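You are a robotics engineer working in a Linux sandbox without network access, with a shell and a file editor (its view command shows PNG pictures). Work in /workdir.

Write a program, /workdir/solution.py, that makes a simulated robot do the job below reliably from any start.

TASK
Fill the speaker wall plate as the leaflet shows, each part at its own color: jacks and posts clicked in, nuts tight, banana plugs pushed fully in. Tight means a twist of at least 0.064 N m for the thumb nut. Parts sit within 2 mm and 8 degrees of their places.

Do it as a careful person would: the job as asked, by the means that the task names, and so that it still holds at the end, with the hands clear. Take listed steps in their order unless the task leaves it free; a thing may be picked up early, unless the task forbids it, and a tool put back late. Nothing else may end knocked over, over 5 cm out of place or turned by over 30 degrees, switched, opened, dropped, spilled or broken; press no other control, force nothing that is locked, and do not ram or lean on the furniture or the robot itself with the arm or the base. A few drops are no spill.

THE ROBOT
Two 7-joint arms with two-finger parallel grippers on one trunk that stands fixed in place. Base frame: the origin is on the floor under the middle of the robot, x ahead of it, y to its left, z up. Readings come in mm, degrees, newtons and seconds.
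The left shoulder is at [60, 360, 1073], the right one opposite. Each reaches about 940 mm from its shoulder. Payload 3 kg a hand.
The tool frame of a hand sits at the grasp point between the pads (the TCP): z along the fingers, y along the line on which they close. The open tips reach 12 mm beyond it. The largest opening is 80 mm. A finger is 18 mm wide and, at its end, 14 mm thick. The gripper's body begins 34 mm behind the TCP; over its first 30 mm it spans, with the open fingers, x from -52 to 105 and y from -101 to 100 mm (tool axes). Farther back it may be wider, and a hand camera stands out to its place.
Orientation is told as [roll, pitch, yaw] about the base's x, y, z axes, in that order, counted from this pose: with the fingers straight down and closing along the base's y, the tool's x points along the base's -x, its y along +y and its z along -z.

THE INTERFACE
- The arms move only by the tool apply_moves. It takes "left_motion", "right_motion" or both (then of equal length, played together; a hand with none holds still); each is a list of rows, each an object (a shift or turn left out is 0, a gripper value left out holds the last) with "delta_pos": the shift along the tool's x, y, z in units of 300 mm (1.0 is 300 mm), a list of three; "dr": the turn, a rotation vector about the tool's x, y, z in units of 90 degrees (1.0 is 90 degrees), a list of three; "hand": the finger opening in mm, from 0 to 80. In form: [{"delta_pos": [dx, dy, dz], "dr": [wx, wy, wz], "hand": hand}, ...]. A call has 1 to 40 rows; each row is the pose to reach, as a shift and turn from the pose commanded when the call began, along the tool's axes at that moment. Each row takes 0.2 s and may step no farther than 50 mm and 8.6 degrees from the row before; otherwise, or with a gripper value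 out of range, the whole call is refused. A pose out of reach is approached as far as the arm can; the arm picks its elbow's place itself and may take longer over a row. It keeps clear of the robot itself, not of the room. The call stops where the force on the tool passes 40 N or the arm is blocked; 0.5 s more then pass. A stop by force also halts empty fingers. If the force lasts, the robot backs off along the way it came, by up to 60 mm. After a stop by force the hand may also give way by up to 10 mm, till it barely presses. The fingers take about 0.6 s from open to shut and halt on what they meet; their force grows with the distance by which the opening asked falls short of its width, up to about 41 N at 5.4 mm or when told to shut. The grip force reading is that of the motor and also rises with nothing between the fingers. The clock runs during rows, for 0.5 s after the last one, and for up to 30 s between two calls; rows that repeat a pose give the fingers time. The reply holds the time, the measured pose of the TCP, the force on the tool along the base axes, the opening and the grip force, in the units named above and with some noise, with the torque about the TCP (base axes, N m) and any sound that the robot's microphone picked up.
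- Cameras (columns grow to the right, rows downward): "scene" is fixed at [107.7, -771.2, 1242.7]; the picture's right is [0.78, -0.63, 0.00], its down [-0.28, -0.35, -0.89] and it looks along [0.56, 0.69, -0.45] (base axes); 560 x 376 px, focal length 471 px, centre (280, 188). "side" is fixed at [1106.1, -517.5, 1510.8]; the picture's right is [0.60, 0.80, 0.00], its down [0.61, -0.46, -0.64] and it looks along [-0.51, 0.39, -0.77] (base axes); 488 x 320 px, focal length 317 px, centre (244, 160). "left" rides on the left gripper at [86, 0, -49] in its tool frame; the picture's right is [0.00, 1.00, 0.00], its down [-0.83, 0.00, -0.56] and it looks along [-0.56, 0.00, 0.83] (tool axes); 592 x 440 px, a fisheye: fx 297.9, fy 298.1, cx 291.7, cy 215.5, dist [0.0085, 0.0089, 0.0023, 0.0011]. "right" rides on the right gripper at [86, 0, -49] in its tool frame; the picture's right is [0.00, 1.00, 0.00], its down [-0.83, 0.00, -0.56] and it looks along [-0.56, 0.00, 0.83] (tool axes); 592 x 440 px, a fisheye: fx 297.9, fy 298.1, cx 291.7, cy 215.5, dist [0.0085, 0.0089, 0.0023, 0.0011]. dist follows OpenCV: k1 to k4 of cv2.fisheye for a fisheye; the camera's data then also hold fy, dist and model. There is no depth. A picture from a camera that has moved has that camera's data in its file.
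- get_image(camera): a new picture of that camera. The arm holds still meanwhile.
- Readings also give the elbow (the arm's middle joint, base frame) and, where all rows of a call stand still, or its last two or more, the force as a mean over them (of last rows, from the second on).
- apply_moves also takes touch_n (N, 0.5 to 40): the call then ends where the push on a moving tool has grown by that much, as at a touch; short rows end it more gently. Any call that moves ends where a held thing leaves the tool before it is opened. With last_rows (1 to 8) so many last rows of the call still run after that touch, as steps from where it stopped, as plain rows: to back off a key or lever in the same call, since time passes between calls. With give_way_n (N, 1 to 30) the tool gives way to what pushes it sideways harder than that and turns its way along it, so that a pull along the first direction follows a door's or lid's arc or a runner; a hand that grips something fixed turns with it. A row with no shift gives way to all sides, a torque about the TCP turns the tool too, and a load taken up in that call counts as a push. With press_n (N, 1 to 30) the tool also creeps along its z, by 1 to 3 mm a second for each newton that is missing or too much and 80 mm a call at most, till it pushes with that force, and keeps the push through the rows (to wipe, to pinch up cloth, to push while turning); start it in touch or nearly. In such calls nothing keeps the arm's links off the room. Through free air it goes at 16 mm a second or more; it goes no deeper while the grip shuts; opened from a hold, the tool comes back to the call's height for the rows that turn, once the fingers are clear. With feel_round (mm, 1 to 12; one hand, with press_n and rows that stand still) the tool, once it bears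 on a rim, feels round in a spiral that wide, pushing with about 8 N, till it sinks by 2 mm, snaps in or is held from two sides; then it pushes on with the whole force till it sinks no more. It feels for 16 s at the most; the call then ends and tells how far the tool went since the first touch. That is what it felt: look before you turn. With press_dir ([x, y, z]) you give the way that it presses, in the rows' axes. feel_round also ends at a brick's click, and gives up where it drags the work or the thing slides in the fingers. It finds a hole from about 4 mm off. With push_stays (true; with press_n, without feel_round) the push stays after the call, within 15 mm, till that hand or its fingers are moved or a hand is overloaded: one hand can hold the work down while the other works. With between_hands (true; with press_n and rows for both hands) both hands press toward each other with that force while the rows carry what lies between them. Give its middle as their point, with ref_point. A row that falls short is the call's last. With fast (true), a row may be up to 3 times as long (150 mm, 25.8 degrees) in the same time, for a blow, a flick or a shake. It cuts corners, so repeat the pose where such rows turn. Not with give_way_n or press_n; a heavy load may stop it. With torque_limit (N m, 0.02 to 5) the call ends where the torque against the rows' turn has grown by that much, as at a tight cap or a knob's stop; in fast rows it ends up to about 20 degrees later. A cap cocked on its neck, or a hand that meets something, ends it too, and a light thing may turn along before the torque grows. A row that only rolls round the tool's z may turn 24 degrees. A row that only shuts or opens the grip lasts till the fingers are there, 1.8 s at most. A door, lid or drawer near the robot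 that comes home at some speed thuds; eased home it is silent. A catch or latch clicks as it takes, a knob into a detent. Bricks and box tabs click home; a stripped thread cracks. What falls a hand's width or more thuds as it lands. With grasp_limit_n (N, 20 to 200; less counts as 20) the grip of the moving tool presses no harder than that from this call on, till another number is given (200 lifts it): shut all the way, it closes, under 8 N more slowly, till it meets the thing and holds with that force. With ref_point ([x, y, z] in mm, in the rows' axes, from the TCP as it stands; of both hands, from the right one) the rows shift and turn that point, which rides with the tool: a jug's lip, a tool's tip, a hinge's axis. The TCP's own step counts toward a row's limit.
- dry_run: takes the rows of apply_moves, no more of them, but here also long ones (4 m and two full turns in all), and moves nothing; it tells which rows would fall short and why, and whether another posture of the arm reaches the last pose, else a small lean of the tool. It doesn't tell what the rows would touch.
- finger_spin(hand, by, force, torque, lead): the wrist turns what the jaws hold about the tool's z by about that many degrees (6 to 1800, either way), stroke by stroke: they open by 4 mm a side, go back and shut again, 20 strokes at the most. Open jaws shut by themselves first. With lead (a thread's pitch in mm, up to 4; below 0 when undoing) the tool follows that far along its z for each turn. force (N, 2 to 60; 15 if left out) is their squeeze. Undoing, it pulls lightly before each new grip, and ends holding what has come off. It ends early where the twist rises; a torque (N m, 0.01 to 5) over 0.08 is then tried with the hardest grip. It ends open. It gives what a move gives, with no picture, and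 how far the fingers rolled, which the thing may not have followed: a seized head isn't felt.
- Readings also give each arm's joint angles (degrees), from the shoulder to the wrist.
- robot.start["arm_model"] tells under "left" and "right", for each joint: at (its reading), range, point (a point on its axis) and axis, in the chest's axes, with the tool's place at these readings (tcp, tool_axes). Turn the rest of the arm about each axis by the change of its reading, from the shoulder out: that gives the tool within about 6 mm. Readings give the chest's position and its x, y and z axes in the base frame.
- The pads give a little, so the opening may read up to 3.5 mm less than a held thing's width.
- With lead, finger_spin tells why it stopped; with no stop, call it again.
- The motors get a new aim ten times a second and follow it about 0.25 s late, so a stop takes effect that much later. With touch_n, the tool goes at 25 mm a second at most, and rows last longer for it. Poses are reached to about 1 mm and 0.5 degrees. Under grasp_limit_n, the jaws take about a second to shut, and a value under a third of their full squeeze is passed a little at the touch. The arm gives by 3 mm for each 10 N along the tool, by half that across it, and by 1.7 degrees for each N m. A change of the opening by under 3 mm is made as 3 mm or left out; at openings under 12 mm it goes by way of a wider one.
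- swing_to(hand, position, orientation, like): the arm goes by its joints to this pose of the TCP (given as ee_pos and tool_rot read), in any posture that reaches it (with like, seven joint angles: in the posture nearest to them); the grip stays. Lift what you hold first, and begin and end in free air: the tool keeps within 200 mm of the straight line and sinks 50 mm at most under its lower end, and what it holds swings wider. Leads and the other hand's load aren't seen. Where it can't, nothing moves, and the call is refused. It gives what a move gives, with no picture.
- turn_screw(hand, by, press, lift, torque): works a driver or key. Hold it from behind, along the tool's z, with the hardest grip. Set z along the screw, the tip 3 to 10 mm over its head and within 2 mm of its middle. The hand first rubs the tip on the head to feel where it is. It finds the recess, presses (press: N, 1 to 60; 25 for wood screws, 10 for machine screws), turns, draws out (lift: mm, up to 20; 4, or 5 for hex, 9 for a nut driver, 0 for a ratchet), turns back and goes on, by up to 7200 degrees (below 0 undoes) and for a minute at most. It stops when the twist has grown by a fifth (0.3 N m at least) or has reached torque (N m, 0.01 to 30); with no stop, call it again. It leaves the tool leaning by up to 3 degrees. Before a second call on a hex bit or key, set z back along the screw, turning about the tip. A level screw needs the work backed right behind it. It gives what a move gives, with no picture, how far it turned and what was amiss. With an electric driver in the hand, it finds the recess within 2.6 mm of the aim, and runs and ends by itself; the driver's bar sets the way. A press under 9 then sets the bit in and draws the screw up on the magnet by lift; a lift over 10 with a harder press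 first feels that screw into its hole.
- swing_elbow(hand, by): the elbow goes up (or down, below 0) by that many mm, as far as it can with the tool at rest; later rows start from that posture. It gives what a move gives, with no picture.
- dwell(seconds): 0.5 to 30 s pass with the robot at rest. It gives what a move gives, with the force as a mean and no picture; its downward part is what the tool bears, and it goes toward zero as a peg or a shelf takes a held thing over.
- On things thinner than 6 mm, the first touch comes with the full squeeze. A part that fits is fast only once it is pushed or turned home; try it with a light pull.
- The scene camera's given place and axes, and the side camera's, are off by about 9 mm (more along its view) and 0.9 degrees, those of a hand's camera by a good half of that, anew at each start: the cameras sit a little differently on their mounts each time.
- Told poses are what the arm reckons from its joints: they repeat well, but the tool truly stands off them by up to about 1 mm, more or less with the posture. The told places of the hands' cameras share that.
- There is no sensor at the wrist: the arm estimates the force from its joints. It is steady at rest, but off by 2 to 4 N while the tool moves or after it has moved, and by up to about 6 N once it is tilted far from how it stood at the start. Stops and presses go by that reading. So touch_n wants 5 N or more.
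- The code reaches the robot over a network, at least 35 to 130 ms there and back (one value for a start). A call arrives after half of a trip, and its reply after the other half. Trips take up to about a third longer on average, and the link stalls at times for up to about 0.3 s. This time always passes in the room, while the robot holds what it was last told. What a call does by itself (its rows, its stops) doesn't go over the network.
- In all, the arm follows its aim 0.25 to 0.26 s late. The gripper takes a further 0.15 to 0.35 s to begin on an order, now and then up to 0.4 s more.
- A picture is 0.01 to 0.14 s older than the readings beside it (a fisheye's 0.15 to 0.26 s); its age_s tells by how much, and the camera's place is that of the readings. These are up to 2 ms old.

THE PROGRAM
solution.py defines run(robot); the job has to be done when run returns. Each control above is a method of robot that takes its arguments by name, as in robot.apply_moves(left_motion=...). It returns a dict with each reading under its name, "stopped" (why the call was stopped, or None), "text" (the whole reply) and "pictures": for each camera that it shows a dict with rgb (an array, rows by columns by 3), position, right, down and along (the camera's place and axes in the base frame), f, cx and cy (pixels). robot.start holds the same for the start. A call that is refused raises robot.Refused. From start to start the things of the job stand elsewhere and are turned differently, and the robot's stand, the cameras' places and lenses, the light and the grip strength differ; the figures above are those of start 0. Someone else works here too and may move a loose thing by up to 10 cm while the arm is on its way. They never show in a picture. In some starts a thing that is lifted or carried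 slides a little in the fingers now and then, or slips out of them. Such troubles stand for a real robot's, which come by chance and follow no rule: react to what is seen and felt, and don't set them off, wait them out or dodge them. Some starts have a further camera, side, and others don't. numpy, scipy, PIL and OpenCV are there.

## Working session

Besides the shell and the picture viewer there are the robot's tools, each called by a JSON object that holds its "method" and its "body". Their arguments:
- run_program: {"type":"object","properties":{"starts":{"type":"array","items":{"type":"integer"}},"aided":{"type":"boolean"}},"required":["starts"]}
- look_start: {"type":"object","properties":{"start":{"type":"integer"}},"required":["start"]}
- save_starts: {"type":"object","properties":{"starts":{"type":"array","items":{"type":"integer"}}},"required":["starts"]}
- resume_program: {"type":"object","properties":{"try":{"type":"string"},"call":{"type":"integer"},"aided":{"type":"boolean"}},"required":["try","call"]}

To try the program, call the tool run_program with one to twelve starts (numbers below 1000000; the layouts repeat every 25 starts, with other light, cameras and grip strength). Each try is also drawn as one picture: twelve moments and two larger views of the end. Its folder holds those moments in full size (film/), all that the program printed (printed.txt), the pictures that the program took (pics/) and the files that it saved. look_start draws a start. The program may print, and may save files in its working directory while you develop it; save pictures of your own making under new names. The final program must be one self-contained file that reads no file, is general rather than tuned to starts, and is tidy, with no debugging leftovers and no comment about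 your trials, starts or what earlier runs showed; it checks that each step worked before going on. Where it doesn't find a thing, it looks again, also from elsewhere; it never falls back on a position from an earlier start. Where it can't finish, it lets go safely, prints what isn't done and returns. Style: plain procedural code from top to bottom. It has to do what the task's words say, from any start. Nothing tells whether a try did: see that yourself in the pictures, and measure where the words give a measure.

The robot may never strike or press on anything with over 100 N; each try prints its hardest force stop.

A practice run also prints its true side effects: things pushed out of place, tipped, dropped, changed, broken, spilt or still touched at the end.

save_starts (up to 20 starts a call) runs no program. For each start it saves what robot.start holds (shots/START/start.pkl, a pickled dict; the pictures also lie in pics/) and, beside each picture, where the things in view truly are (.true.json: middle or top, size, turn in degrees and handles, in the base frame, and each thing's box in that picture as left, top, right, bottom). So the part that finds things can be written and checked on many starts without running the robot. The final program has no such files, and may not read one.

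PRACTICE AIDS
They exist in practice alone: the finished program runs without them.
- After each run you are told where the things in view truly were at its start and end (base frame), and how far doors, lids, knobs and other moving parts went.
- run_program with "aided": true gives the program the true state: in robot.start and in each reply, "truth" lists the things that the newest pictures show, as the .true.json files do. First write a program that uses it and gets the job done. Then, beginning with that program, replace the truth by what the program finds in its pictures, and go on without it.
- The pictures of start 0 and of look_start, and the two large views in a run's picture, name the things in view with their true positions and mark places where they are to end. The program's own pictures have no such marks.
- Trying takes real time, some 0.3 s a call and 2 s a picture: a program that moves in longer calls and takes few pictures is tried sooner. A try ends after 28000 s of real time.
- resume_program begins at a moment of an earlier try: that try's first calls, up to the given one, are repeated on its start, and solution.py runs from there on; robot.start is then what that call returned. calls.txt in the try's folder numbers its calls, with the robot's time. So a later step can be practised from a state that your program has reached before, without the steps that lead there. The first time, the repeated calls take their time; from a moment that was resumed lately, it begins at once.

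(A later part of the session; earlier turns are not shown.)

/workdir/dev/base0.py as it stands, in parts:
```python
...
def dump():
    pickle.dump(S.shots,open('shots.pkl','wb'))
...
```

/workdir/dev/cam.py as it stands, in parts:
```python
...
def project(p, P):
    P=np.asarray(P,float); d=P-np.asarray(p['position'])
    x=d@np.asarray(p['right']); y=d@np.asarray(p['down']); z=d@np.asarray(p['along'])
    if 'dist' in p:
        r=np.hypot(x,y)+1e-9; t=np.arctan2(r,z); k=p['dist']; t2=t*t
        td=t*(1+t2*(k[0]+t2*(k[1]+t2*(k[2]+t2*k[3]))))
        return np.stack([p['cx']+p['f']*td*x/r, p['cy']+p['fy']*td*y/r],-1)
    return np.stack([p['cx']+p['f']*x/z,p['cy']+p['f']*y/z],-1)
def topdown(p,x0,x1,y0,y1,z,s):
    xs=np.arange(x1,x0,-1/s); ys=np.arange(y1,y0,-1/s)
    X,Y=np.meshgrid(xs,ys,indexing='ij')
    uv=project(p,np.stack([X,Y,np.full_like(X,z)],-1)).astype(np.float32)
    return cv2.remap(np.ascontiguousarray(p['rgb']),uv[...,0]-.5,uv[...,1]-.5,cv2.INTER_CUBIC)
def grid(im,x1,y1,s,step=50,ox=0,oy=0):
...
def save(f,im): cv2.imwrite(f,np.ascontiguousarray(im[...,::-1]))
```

View /workdir/v/a.png

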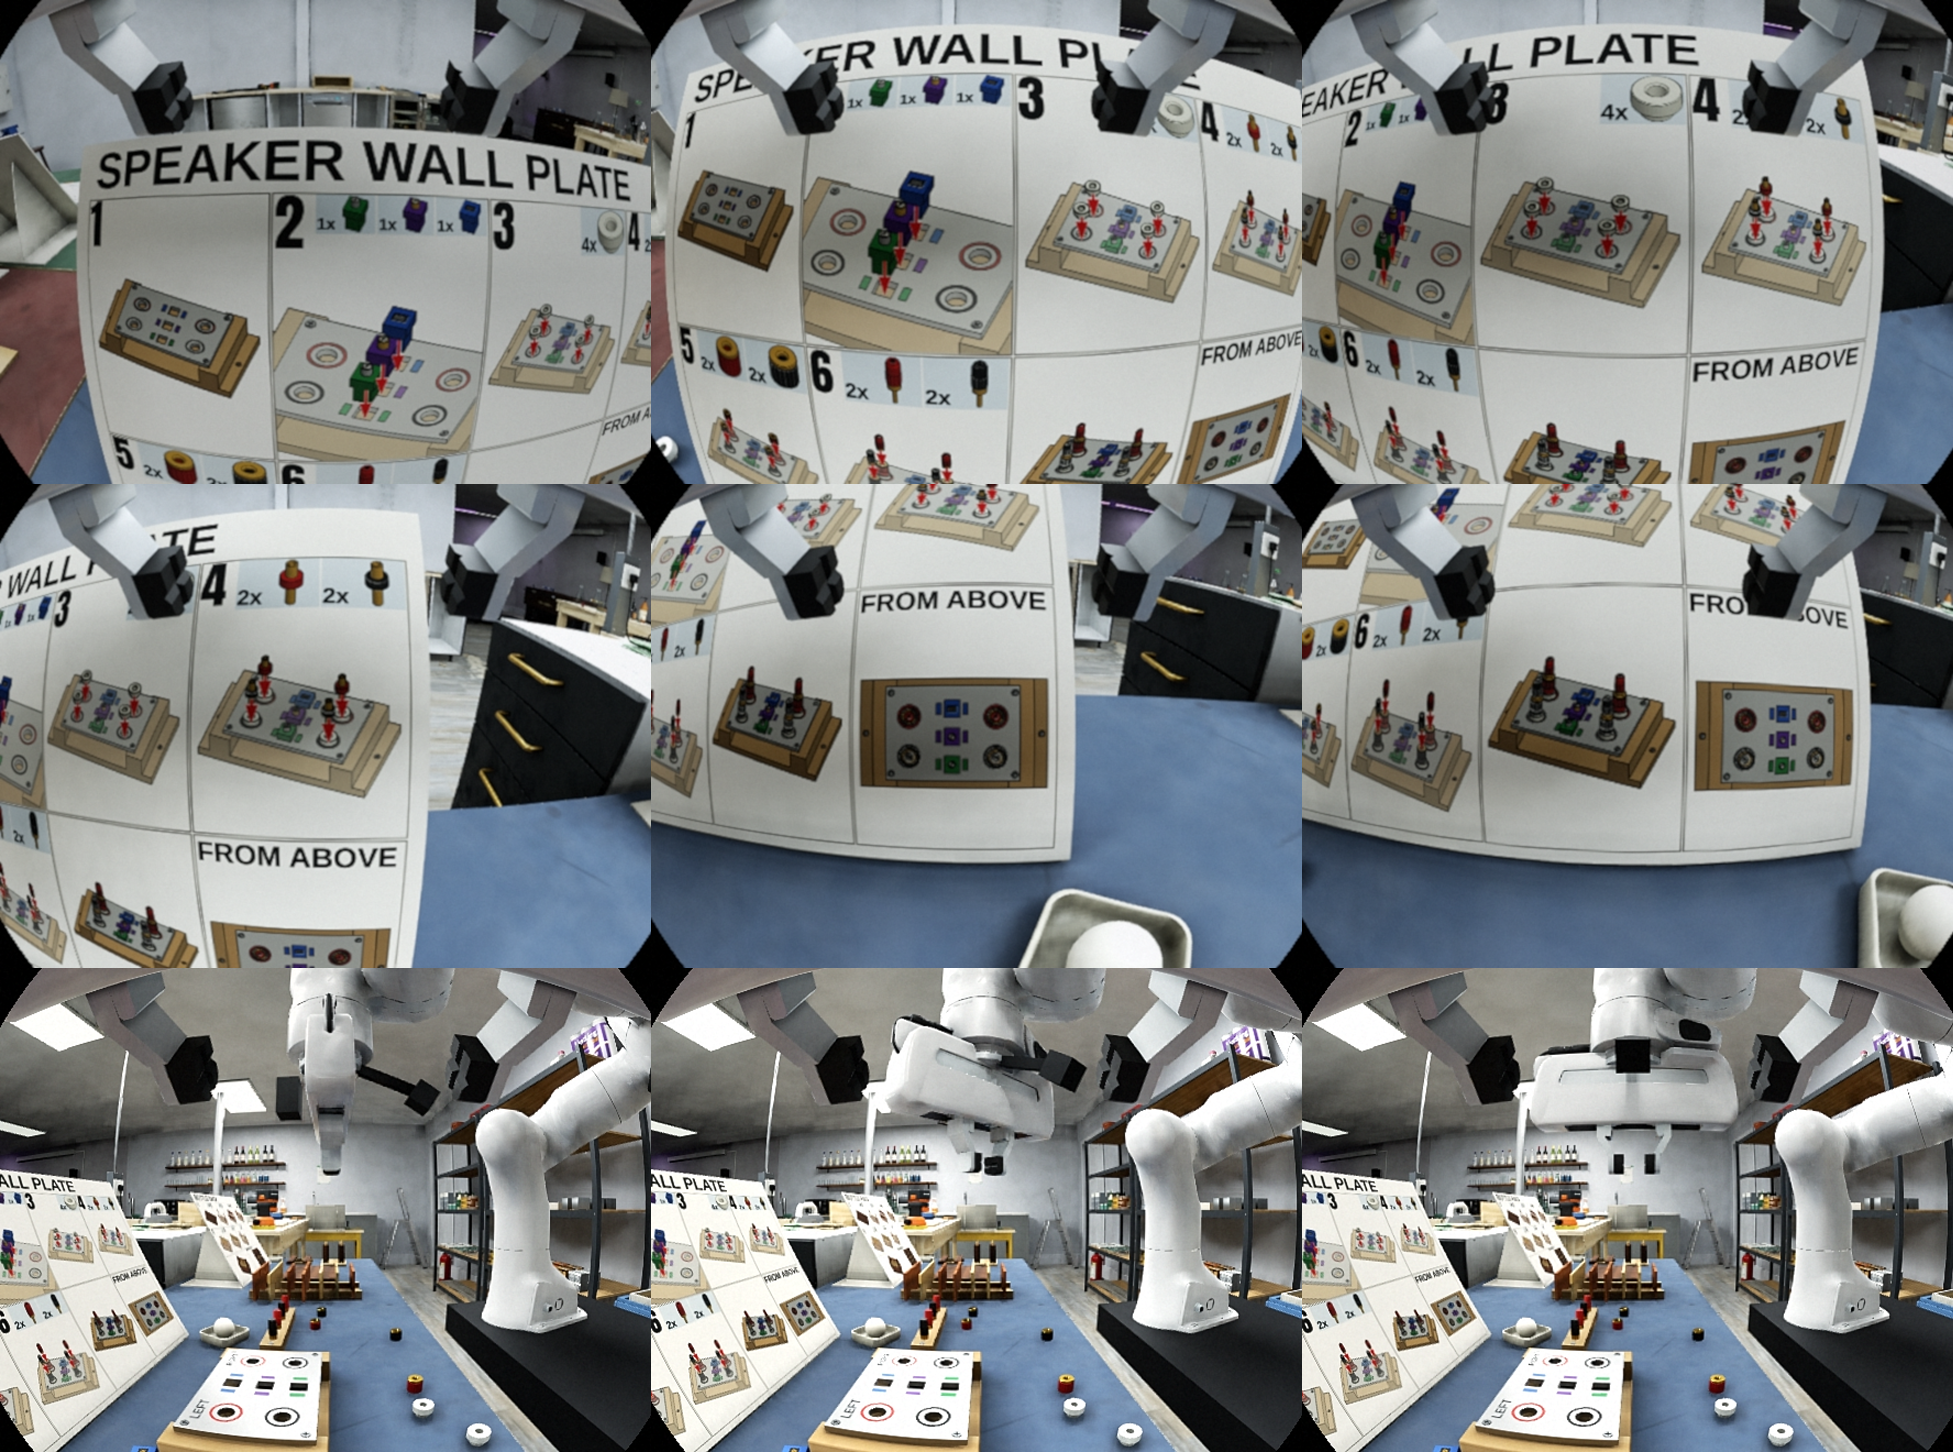

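```bash
cd /workdir; cat > dev/ba.py <<'EOF'
import sys; sys.path.insert(0,'/workdir/dev')
from cam import *
from scipy.spatial.transform import Rotation as Rot
from scipy.optimize import least_squares
from scipy import ndimage as ndi
sh=pickle.load(open('/workdir/runs/005_start8/shots.pkl','rb'))
def corr(p,x):
    A=np.stack([p['right'],p['down'],p['along']],1)
    q=dict(p); q['position']=np.asarray(p['position'])+A@x[:3]
    B=A@Rot.from_rotvec(x[3:6],degrees=True).as_matrix()
    q['right'],q['down'],q['along']=B.T
    return q
if __name__=='__main__':
    ims=[grid(topdown(s,420,570,-190,10,781,3),570,10,3,25) for s in [sh[i] for i in (0,2,3,4,6,10)]]
    L=cv2.resize(np.rot90(sh[16]['rgb'],2)[165:285,185:365],None,fx=5,fy=5,interpolation=cv2.INTER_CUBIC)
    L2=cv2.resize(np.rot90(sh[13]['rgb'],2)[145:265,120:300],None,fx=5,fy=5,interpolation=cv2.INTER_CUBIC)
    save('/workdir/v/a.png',np.vstack([np.hstack(ims[:3]),np.hstack(ims[3:]),np.hstack([L,L2])]))
EOF
python3 dev/ba.py
```

```text
(no output)
```

View /workdir/v/a.png

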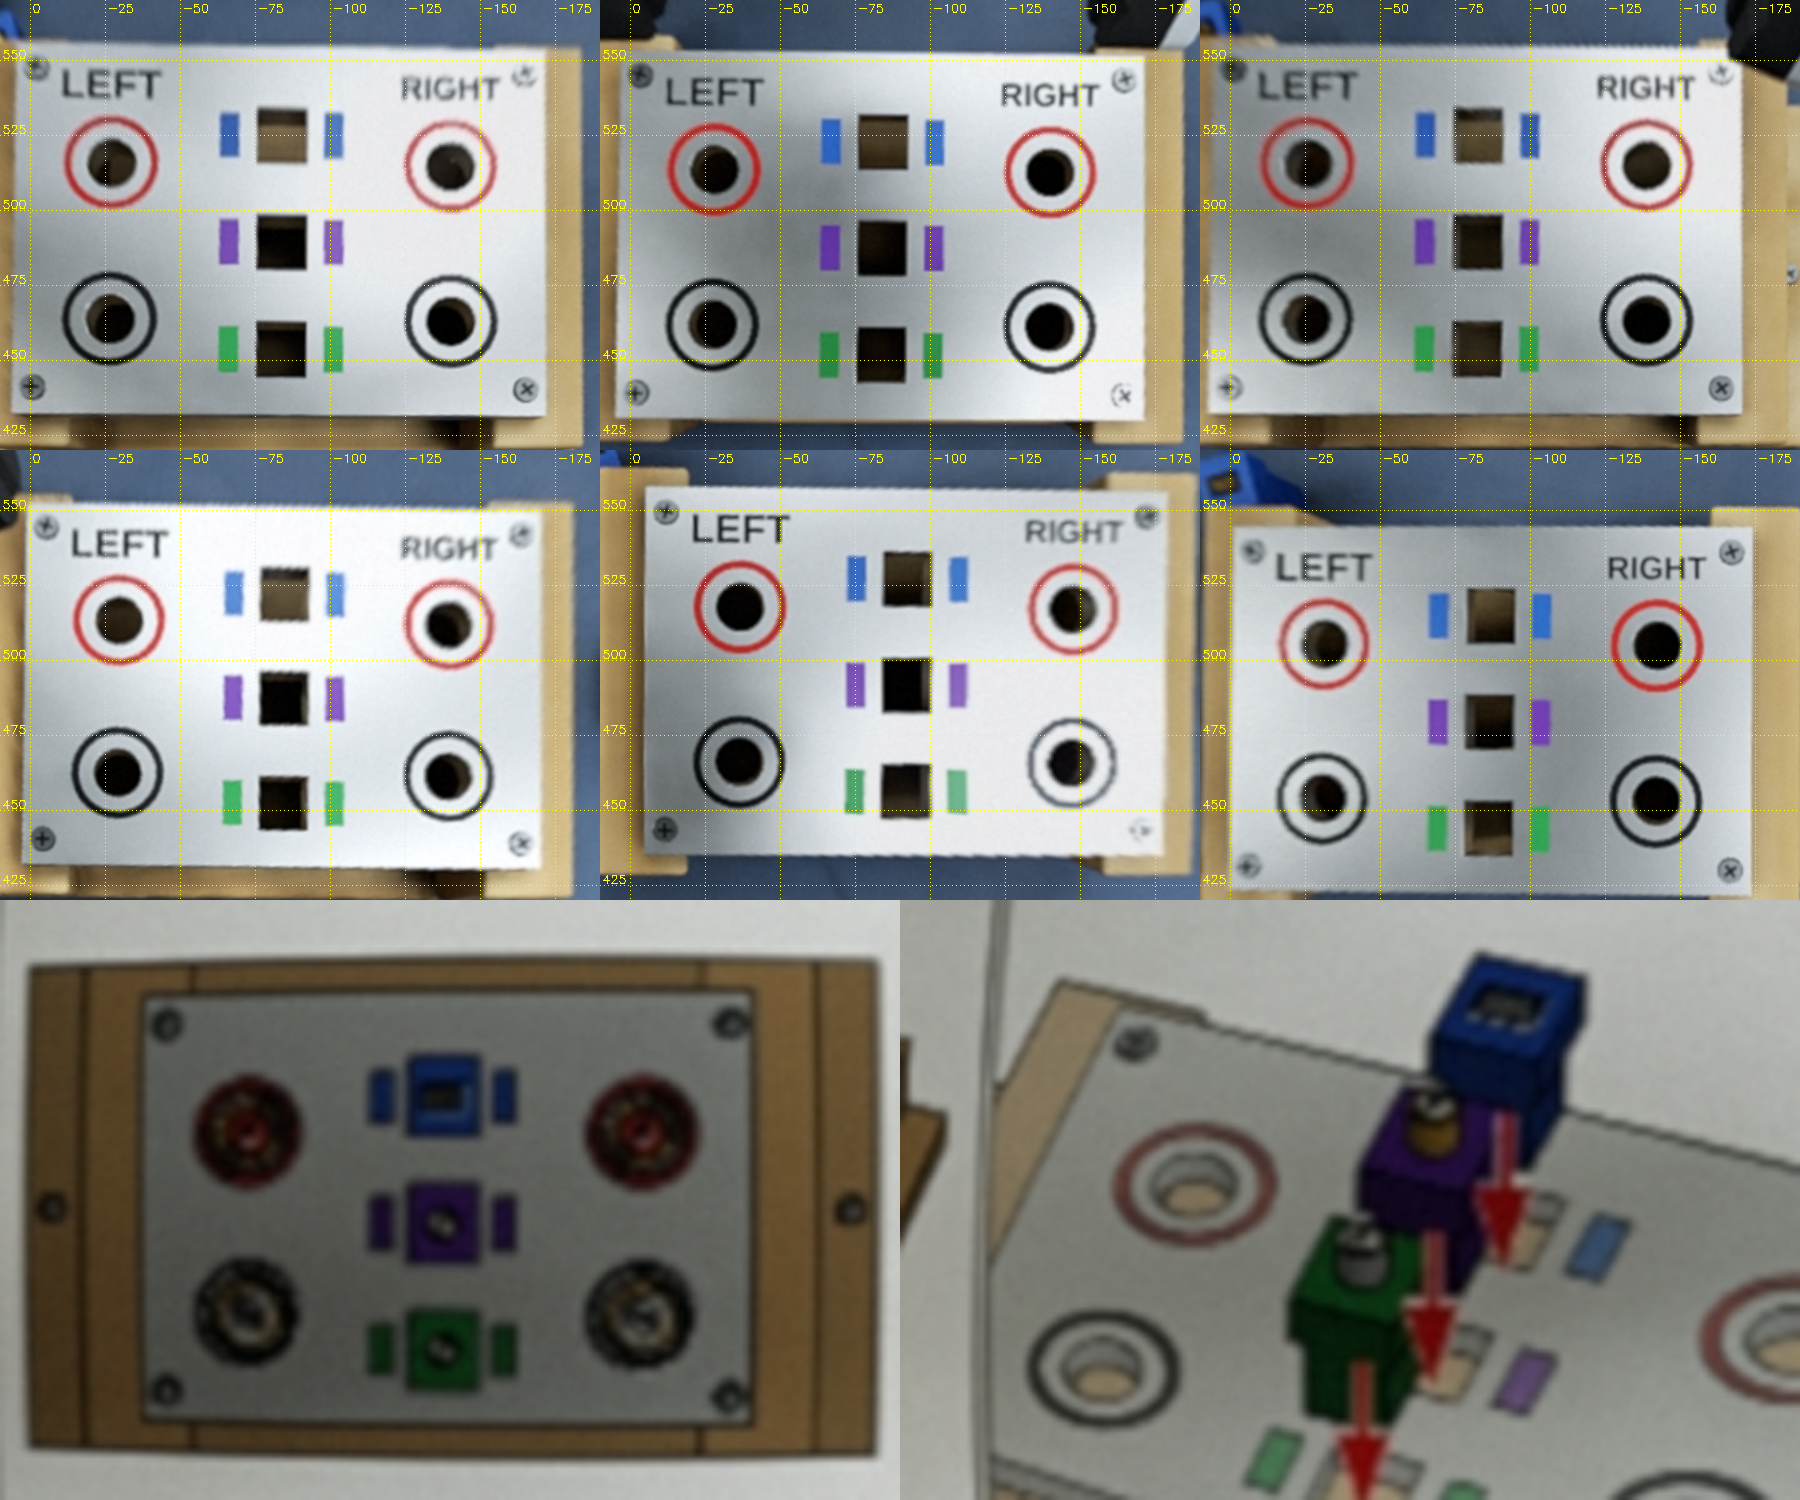

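```bash
cd /workdir; cat > dev/ba2.py <<'EOF'
from ba import *
def model(g):
    a,b,r1,r2,c,d,e,f=g
    P=[];N=[]
    t=np.arange(24)*np.pi/12; u=np.stack([np.cos(t),np.sin(t)],1)
    for sx in(-1,1):
        for sy in(-1,1):
            for r,s in((r1,-1),(r2,1)):
                P.append([sx*a,sy*b]+u*r);N.append(u*s)
    for x in(-c,0,c):
        for sy in(-1,1):
            for s in(-1,1):
                for k in np.linspace(-.7,.7,6): P.append([[x+k*e,sy*d+s*f]]);N.append([[0,s]])
                for k in (-.4,0,.4): P.append([[x+s*e,sy*d+k*f]]);N.append([[s,0]])
    P=np.vstack(P);N=np.vstack(N)
    return np.c_[P,np.zeros(len(P))],np.c_[N,np.zeros(len(P))]
def world(P,w,pt=True):
    return P@Rot.from_euler('z',w[3],degrees=True).as_matrix().T+(w[:3] if pt else 0)
def measure(p,P,N,rng):
    uv=project(p,P); t3=np.cross(N,[0,0,1]); tg=project(p,P+.1*t3)-uv; n=np.stack([tg[:,1],-tg[:,0]],1); n/=np.linalg.norm(n,axis=1)[:,None]
    n*=np.sign(((project(p,P+.1*N)-uv)*n).sum(1))[:,None]
    ts=np.arange(-rng,rng+.01,.25)
    g=p.setdefault('g',cv2.GaussianBlur(p['rgb'].min(2).astype(np.float32),(0,0),.7))
    q=uv[:,None]+ts[None,:,None]*n[:,None]
    prof=cv2.remap(g,(q[...,0]-.5).astype(np.float32),(q[...,1]-.5).astype(np.float32),cv2.INTER_CUBIC)
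    d=ndi.gaussian_filter1d(prof,2,axis=1,order=1,mode='nearest')*4
    k=d.argmax(1); ok=(k>0)&(k<len(ts)-1)&(d.max(1)>8); k=np.clip(k,1,len(ts)-2); i=np.arange(len(k))
    off=ts[k]+.25*.5*(d[i,k-1]-d[i,k+1])/(d[i,k-1]-2*d[i,k]+d[i,k+1]-1e-9)
    return uv+off[:,None]*n,n,ok
g0=np.array([25.5,56,13,15,35.5,17.3,7.5,3.1])
w0=np.array([487,-85,782,0.])
views=[(0,i) for i in range(12)]+[(1,i) for i in range(18,24)]
he=np.zeros((2,6)); pv=np.zeros((len(views),6))
# coarse: shift by template match
P,N=model(g0)
obs=[]
for k,(h,i) in enumerate(views):
    p=sh[i]; best=None
    gi=cv2.GaussianBlur(p['rgb'].min(2).astype(np.float32),(0,0),1.5)
    for dx in np.arange(-14,14.1,1):
        for dy in np.arange(-14,14.1,1):
            W=world(P,w0+[dx,dy,0,0])
            a=project(p,W+1.5*N).astype(np.float32);b=project(p,W-1*N).astype(np.float32)
            s=(cv2.remap(gi,a[None,:,0],a[None,:,1],1)-cv2.remap(gi,b[None,:,0],b[None,:,1],1)).mean()
            if best is None or s>best[0]:best=(s,dx,dy)
    x=np.zeros(6); w=w0+[best[1],best[2],0,0]
    for rng in(6,4,3,2,2):
        u,n,ok=measure(corr(p,x),world(P,w),N,rng)
        r=least_squares(lambda x:((project(corr(p,x),world(P,w))-u)*n).sum(1)[ok],x,loss='cauchy',f_scale=.7); x=r.x
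    obs.append((u,n,ok)); print(i,ok.sum(),np.std(r.fun).round(2),end='; ')
def res(x,free):
    g=x[:8];w=x[8:12];he=x[12:24].reshape(2,6);pv=x[24:].reshape(-1,6) if free else np.zeros((len(views),6))
    W=world(model(g)[0],w);o=[]
    for k,(h,i) in enumerate(views):
        u,n,ok=obs[k]
        o.append(((project(corr(corr(sh[i],he[h]),pv[k]),W)-u)*n).sum(1)[ok])
    if free:o.append((pv/[.3,.3,.3,.07,.07,.07]).ravel()*.5)
    return np.concatenate(o)
x=np.r_[g0,w0,np.zeros(12)]
r=least_squares(res,x,args=(0,),loss='soft_l1',f_scale=.5)
np.set_printoptions(precision=2,suppress=True,linewidth=150)
print('\nrigid',r.x[:8],r.x[8:12],r.x[12:24],np.std(r.fun))
r=least_squares(res,np.r_[r.x,pv.ravel()],args=(1,),loss='soft_l1',f_scale=.5)
print('free',r.x[:8],r.x[8:12],r.x[12:24],np.std(r.fun));print(r.x[24:].reshape(-1,6))
pickle.dump((r.x,views),open('/workdir/dev/ba8.pkl','wb'))
EOF
cd dev; python3 ba2.py
```

```text
0 300 0.38; 1 300 0.38; 2 300 0.42; 3 300 0.34; 4 300 0.36; 5 300 0.37; 6 300 0.38; 7 300 0.37; 8 300 0.35; 9 300 0.35; 10 300 0.37; 11 300 0.35; 18 300 0.38; 19 300 0.4; 20 300 0.33; 21 300 0.36; 22 300 0.37; 23 300 0.34; 
rigid [24.03 52.1  12.1  14.31 33.05 16.03  6.92  2.9 ] [485.62 -89.68 784.47   0.1 ] [-4.96 -3.28  7.25 -0.76 -0.23 -0.56  1.21 -3.26 -3.51  0.89  0.39  0.26] 0.6597448253941993
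free [23.94 51.87 12.05 14.25 32.91 15.96  6.9   2.9 ] [485.64 -89.74 784.52   0.08] [-5.02 -3.17  7.91 -0.73 -0.22 -0.52  1.21 -4.41 -2.83  0.49  0.33  0.2 ] 0.17853228208477392
[[ 0.01 -0.05 -0.01 -0.01 -0.03  0.01]
 [-0.02 -0.04 -0.17 -0.01 -0.   -0.  ]
 [ 0.14  0.06 -0.1   0.02  0.   -0.01]
 [-0.09  0.02 -0.32 -0.03  0.01  0.02]
 [ 0.03 -0.22  0.07  0.02  0.   -0.02]
 [-0.03  0.19 -0.   -0.02 -0.    0.06]
 [-0.16  0.35  0.11  0.   -0.02  0.02]
 [ 0.25  0.12 -0.09  0.02  0.01 -0.01]
 [ 0.02  0.19  0.22 -0.03  0.02 -0.04]
 [-0.12 -0.1   0.17  0.01 -0.01 -0.05]
 [ 0.02 -0.44 -0.01  0.01  0.03 -0.01]
 [-0.02 -0.15  0.08 -0.   -0.01  0.03]
 [ 0.11  0.35  0.32 -0.04  0.03  0.  ]
 [ 0.15  0.11  0.    0.   -0.    0.04]
 [ 0.21 -0.07 -0.01 -0.01  0.03  0.02]
 [ 0.   -0.58 -0.16  0.02  0.   -0.  ]
 [-0.82 -0.79 -0.73  0.09 -0.05 -0.03]
 [-0.15  0.75  0.3  -0.04 -0.01 -0.03]]
```

```bash
cd /workdir/dev; cat > fitfix.py <<'EOF'
from ba import *
x,views=pickle.load(open('ba8.pkl','rb'))
he=x[12:24].reshape(2,6)
sh4=pickle.load(open('/workdir/runs/004_start8/shots.pkl','rb'))
def loc(p,h):
    q=corr(p,he[h]); q['position']=q['position']-[486,-90,740]; return q
V=[loc(s,0) for s in sh[:18]]+[loc(s,1) for s in sh[18:]]+[loc(s,0) for s in sh4[:9]]+[loc(s,1) for s in sh4[9:]]
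if __name__=='__main__':
    a=grid(topdown(V[25],-130,130,60,380,12,3),130,380,3,20)
    b=grid(topdown(V[26],-130,130,60,380,12,3),130,380,3,20)
    c=grid(topdown(V[1],-100,200,-380,-60,12,3),200,-60,3,20)
    d=grid(topdown(V[1],-100,200,-160,160,12,3),200,160,3,20)
    save('/workdir/v/a.png',np.vstack([np.hstack([a,b]),np.hstack([d,c])]))
EOF
python3 fitfix.py
```

```text
(no output)
```

View /workdir/v/a.png

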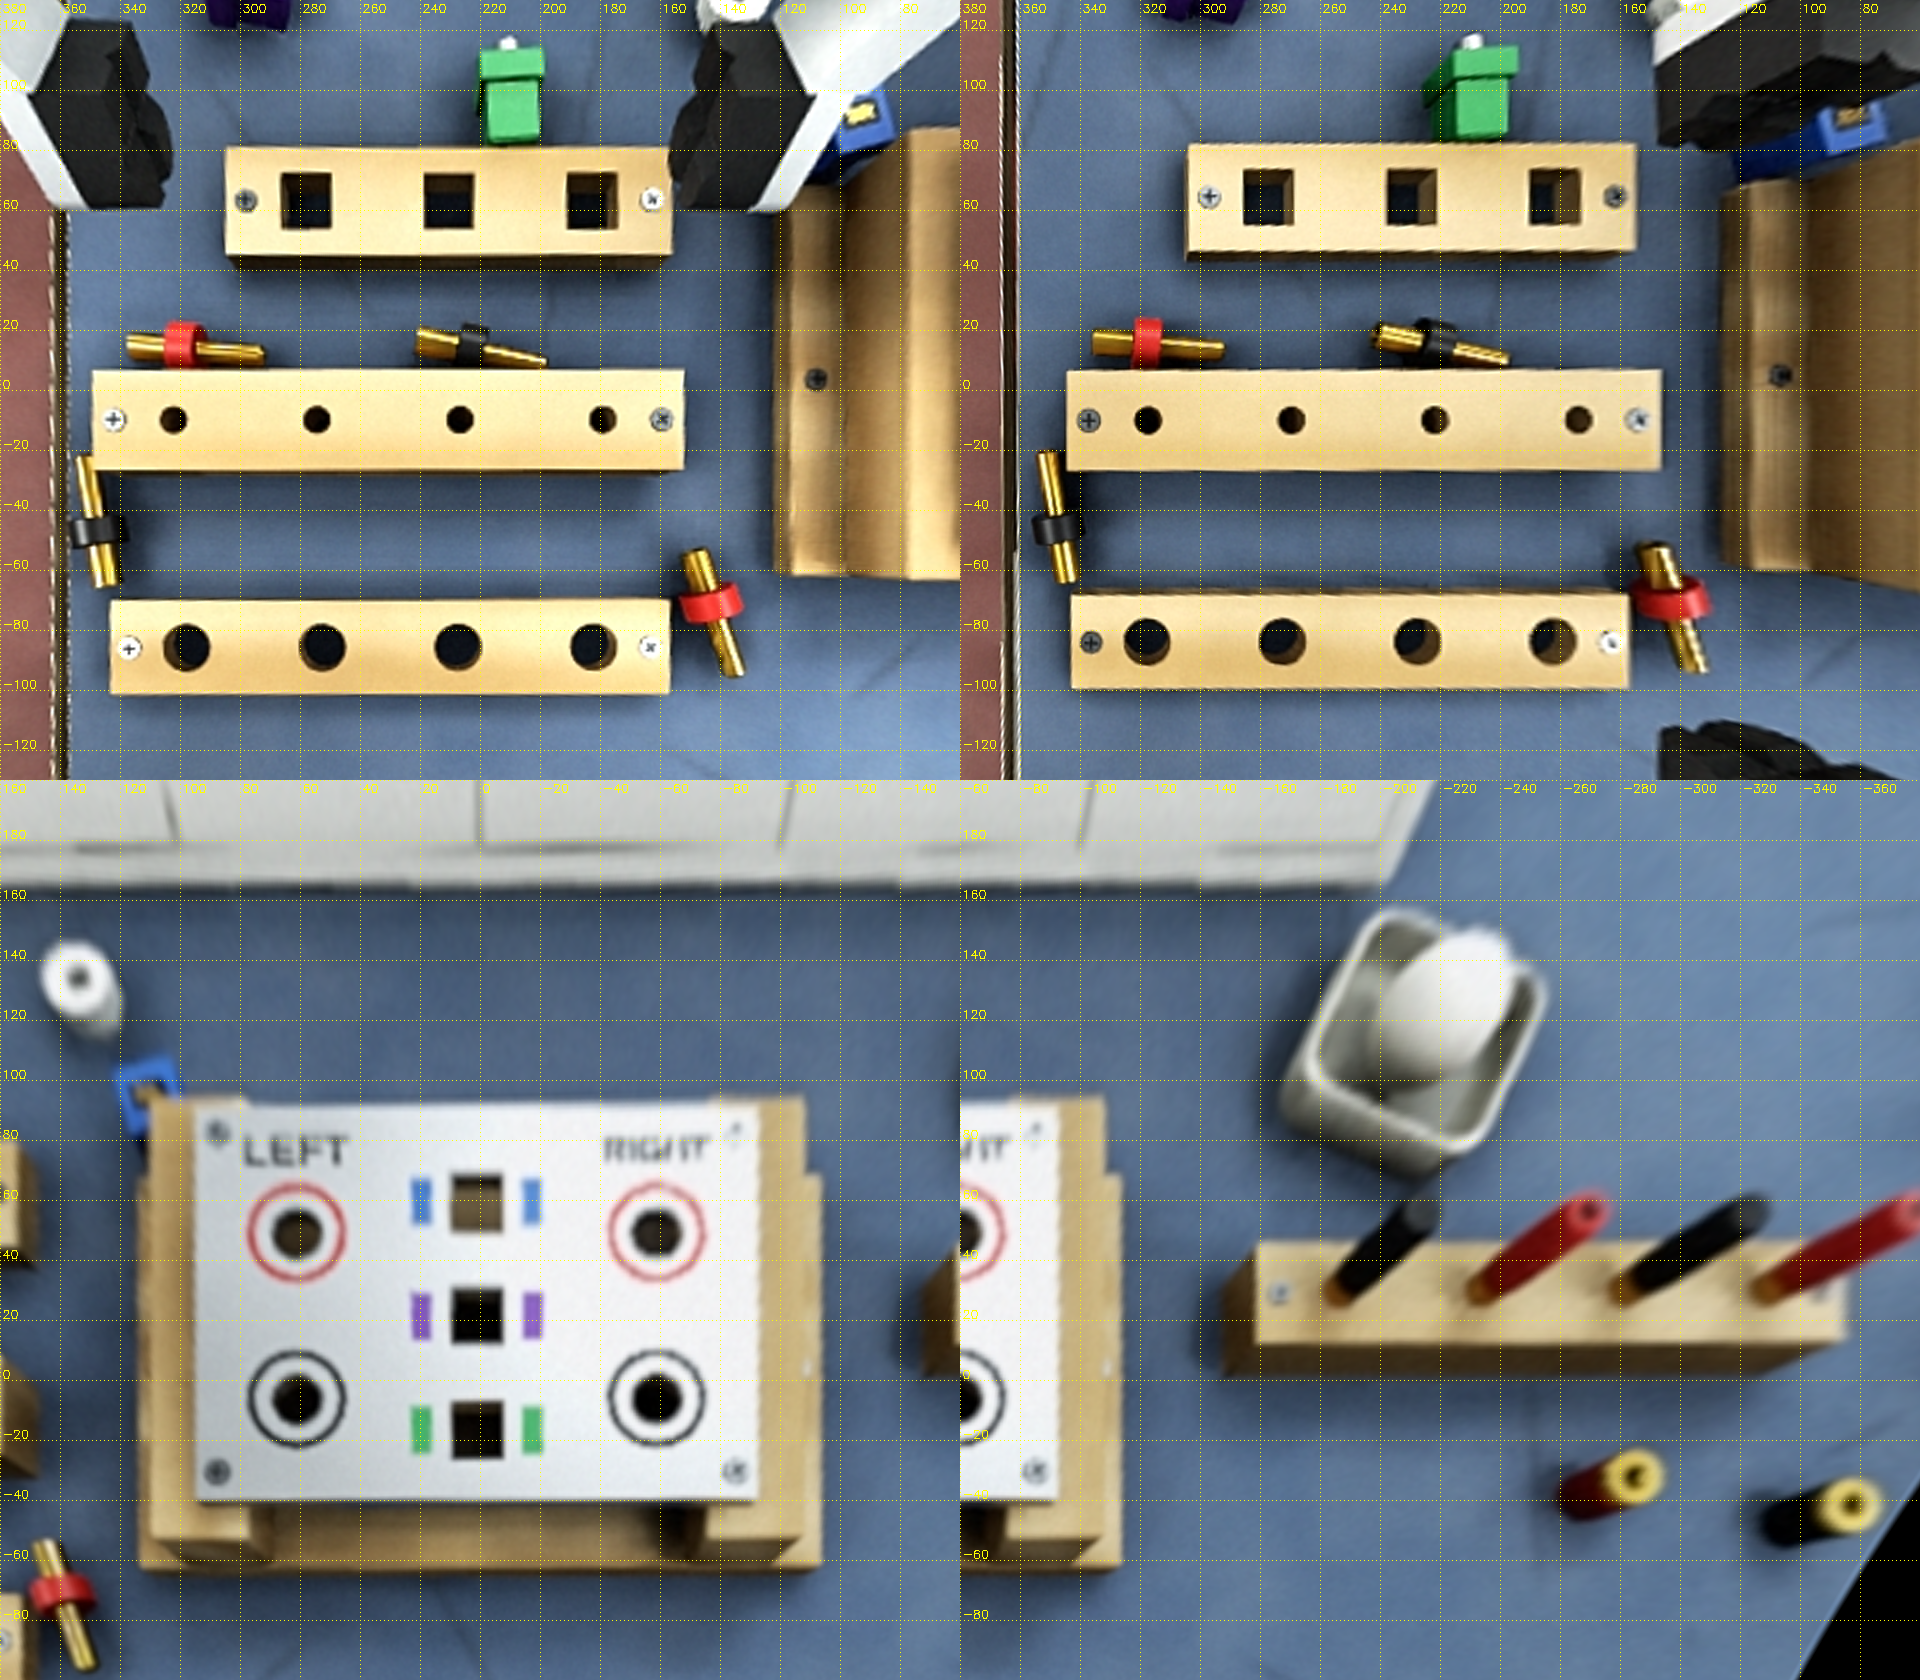

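```bash
cd /workdir/dev; cat > edgefit.py <<'EOF'
from fitfix import *
np.set_printoptions(precision=2,suppress=True,linewidth=170)
# primitives: ('box',c,h) ('cyl',c(x,y),z0,z1,r) ('ring',c,z,r) ('rect',c,z,hx,hy)
def edges(shape,eye,n=8):
    P=[];T=[]
    k=np.linspace(-.85,.85,n)
    for s in shape:
        if s[0]=='box':
            c,h=np.array(s[1],float),np.array(s[2],float)
            for a in range(3):
                b,d=(a+1)%3,(a+2)%3
                for i in(-1,1):
                    for j in(-1,1):
                        q=np.zeros((n,3));q[:,a]=k*h[a];q[:,b]=i*h[b];q[:,d]=j*h[d]
                        P.append(q+c);T.append(np.tile(np.eye(3)[a],(n,1)))
        elif s[0]=='rect':
            _,c,z,hx,hy=s
            for i in(-1,1):
                P.append(np.c_[c[0]+k*hx,np.full(n,c[1]+i*hy),np.full(n,z)]);T.append(np.tile([1,0,0],(n,1)))
                P.append(np.c_[np.full(n,c[0]+i*hx),c[1]+k*hy,np.full(n,z)]);T.append(np.tile([0,1,0],(n,1)))
        else:
            c=s[1]; r=s[-1]; t=np.arange(3*n)*2*np.pi/(3*n)
            for z in s[2:-1]:
                P.append(np.c_[c[0]+r*np.cos(t),c[1]+r*np.sin(t),np.full(3*n,z)]);T.append(np.c_[-np.sin(t),np.cos(t),0*t])
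            if s[0]=='cyl':
                e=eye[:2]-c; a=np.arctan2(e[1],e[0]); b=np.arccos(min(1,r/np.hypot(*e)))
                for i in(-1,1):
                    P.append(np.c_[np.full(n,c[0]+r*np.cos(a+i*b)),np.full(n,c[1]+r*np.sin(a+i*b)),(s[2]+s[3])/2+k*(s[3]-s[2])/2]);T.append(np.tile([0,0,1],(n,1)))
    return np.vstack(P),np.vstack(T).astype(float)
def blocked(P,eye,shape,eps=.15):
    d=eye-P; out=np.zeros(len(P),bool); d=np.where(abs(d)<1e-9,1e-9,d)
    for s in shape:
        if s[0]=='box':
            c,h=np.array(s[1]),np.array(s[2])-eps
            a=(c-h-P)/d;b=(c+h-P)/d
            lo=np.minimum(a,b).max(1);hi=np.maximum(a,b).min(1)
        elif s[0]=='cyl':
            a=(s[2]+eps-P[:,2])/d[:,2];b=(s[3]-eps-P[:,2])/d[:,2]
            q=P[:,:2]-s[1];A=(d[:,:2]**2).sum(1);B=(q*d[:,:2]).sum(1);C=(q*q).sum(1)-(s[4]-eps)**2
            D=B*B-A*C;rt=np.sqrt(np.maximum(D,0))
            lo=np.maximum(np.minimum(a,b),(-B-rt)/A);hi=np.where(D>0,np.minimum(np.maximum(a,b),(-B+rt)/A),-1)
        else: continue
        out|=(hi>np.maximum(lo,0))&(lo<1)
    return out
def meas(p,W,T,rng):
    uv=project(p,W); tg=project(p,W+.1*T)-uv; n=np.stack([tg[:,1],-tg[:,0]],1); n/=np.linalg.norm(n,axis=1)[:,None]+1e-9
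    ts=np.arange(-rng-1,rng+1.01,.25)
    if 'c' not in p:p['c']=cv2.GaussianBlur(np.sqrt(p['rgb'].astype(np.float32)*255+500),(0,0),.6)
    q=uv[:,None]+ts[None,:,None]*n[:,None]
    prof=cv2.remap(p['c'],(q[...,0]-.5).astype(np.float32),(q[...,1]-.5).astype(np.float32),cv2.INTER_CUBIC)
    d=np.linalg.norm(ndi.gaussian_filter1d(prof,2,axis=1,order=1,mode='nearest')*4,axis=2)
    k=(d*np.exp(-.5*(ts/rng)**2)).argmax(1); i=np.arange(len(k)); k=np.clip(k,1,len(ts)-2)
    for _ in range(3): k=np.clip(k+(d[i,k+1]>d[i,k])*1-(d[i,k-1]>d[i,k])*1,1,len(ts)-2)
    ok=(k>1)&(k<len(ts)-2)&(d[i,k]>5)&(uv[:,0]>5)&(uv[:,0]<587)&(uv[:,1]>5)&(uv[:,1]<295)
    off=ts[k]+.25*np.clip(.5*(d[i,k-1]-d[i,k+1])/(d[i,k-1]-2*d[i,k]+d[i,k+1]-1e-9),-1,1)
    return uv+off[:,None]*n,n,ok
def fit(f,x,vs,occ=[],rngs=(6,5,4,3,2,2),n=8,show=None,prior=.05,zoom=4):
    x=np.array(x,float); x0=x.copy()
    for rng in rngs:
        sh,p,R=f(x); ob=[]
        for v in vs:
            e=(v['position']-p)@R; P,T=edges(sh,e,n); W=P@R.T+p
            vis=~blocked(P,e,sh)&~blocked(W,v['position'],occ)
            u,nn,ok=meas(v,W,T@R.T,rng); ob.append((u,nn,ok&vis,vis))
        def res(x):
            sh,p,R=f(x);o=[(x-x0)*prior]
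            for v,(u,nn,ok,_) in zip(vs,ob):
                P,_=edges(sh,(v['position']-p)@R,n); o.append(((project(v,P@R.T+p)-u)*nn).sum(1)[ok])
            return np.concatenate(o)
        r=least_squares(res,x,loss='cauchy',f_scale=rng/4); x=r.x
    ims=[]
    sh,p,R=f(x)
    for v,o in zip(vs,ob):
        P,_=edges(sh,(v['position']-p)@R,n); uv=project(v,P@R.T+p)[o[3]]
        c=(uv.min(0)+uv.max(0))/2; s=min(6,300/(np.ptp(uv,axis=0).max()+10))
        M=np.array([[s,0,150-s*(c[0]-.5)],[0,s,150-s*(c[1]-.5)]])
        im=cv2.warpAffine((255*(v['rgb']/255.)**.75).astype(np.uint8),M,(300,300),flags=cv2.INTER_CUBIC)
        for q in uv: cv2.circle(im,tuple(np.round((q-c)*s+150).astype(int)),1,(255,255,0),-1)
        ims.append(im[::-1,::-1])
    return x,ims
def sheet(rows,f='/workdir/v/a.png',w=6):
    ims=[i for r in rows for i in r]
    while len(ims)%w: ims.append(np.zeros_like(ims[0]))
    save(f,np.vstack([np.hstack(ims[i:i+w]) for i in range(0,len(ims),w)]))
I=np.eye(3);O=np.zeros(3)
if __name__=='__main__':
    rows=[]
    def rack(n,holes):
        def f(x):
            cx,cy,hx,hy,h,pitch=x[:6]
            s=[('box',(cx,cy,h/2),(hx,hy,h/2))]
            for k in range(n):
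                c=(cx,cy+(k-(n-1)/2)*pitch)
                s.append(('ring',c,h,x[6]) if holes=='r' else ('rect',c,h,x[6],x[7]))
            return s,O,I
        return f
    vs=[V[i] for i in(24,25,26,27,41,43)]
    for nm,f,x in (('bush',rack(4,'r'),[-86,250,16,94,10,46,7.5]),('post',rack(4,'r'),[-11,250,16,94,22,46,4.4]),('jack',rack(3,'s'),[60,230,18,72,15,46,9,8])):
        x,im=fit(f,x,vs,rngs=(8,6,5,4,3,2,2),n=12);print(nm,x);rows.append(im[:3])
    vs=[V[i] for i in(1,8,11,38,39,40)]
    x,im=fit(lambda x:([('box',(x[0],x[1],x[4]/2),(x[2],x[3],x[4]/2))],O,I),[24,-250,16,94,22],vs,rngs=(8,6,5,4,3,2,2),n=12);print('plug',x);rows.append(im[3:])
    def cradle(x):
        s=[('box',(0,0,x[2]/2),(x[0],x[1],x[2]/2)),('box',(0,0,44.5-x[9]/2),(x[7],x[8],x[9]/2))]
        for i in(-1,1): s.append(('box',(0,i*(x[4]+x[5])/2,(x[2]+x[6])/2),(x[3],(x[5]-x[4])/2,(x[6]-x[2])/2)))
        for i in(-1,0,1): s.append(('rect',(33*i,0),44.5,x[10],x[11]))
        for i in(-1,1):
            for j in(-1,1): s.append(('ring',(24*i,52*j),44.5,x[12]))
        return s,O,I
    x,im=fit(cradle,[65,113,10,65,68,97,40,57,81,4,8.4,7.6,7.3],[V[i] for i in(1,6,8,10,11,38,0,2,3,4,5,9)],rngs=(8,6,5,4,3,2,2),n=12);print('cradle',x);rows.append(im[:6])
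    sheet(rows)
EOF
python3 edgefit.py
```

```text
bush [-86.48 250.1   15.54  94.89   8.88  46.     7.9 ]
post [-12.11 250.21  15.89  94.68  19.56  45.85   4.33]
jack [ 62.21 230.17  17.76  74.06  11.71  47.59   9.28   8.4 ]
plug [  24.09 -249.45   16.1    94.98   19.32]
cradle [ 61.6  114.77  10.2   62.01  68.96  97.78  37.47  53.12  81.04   0.9    8.18   7.28   6.98]
```

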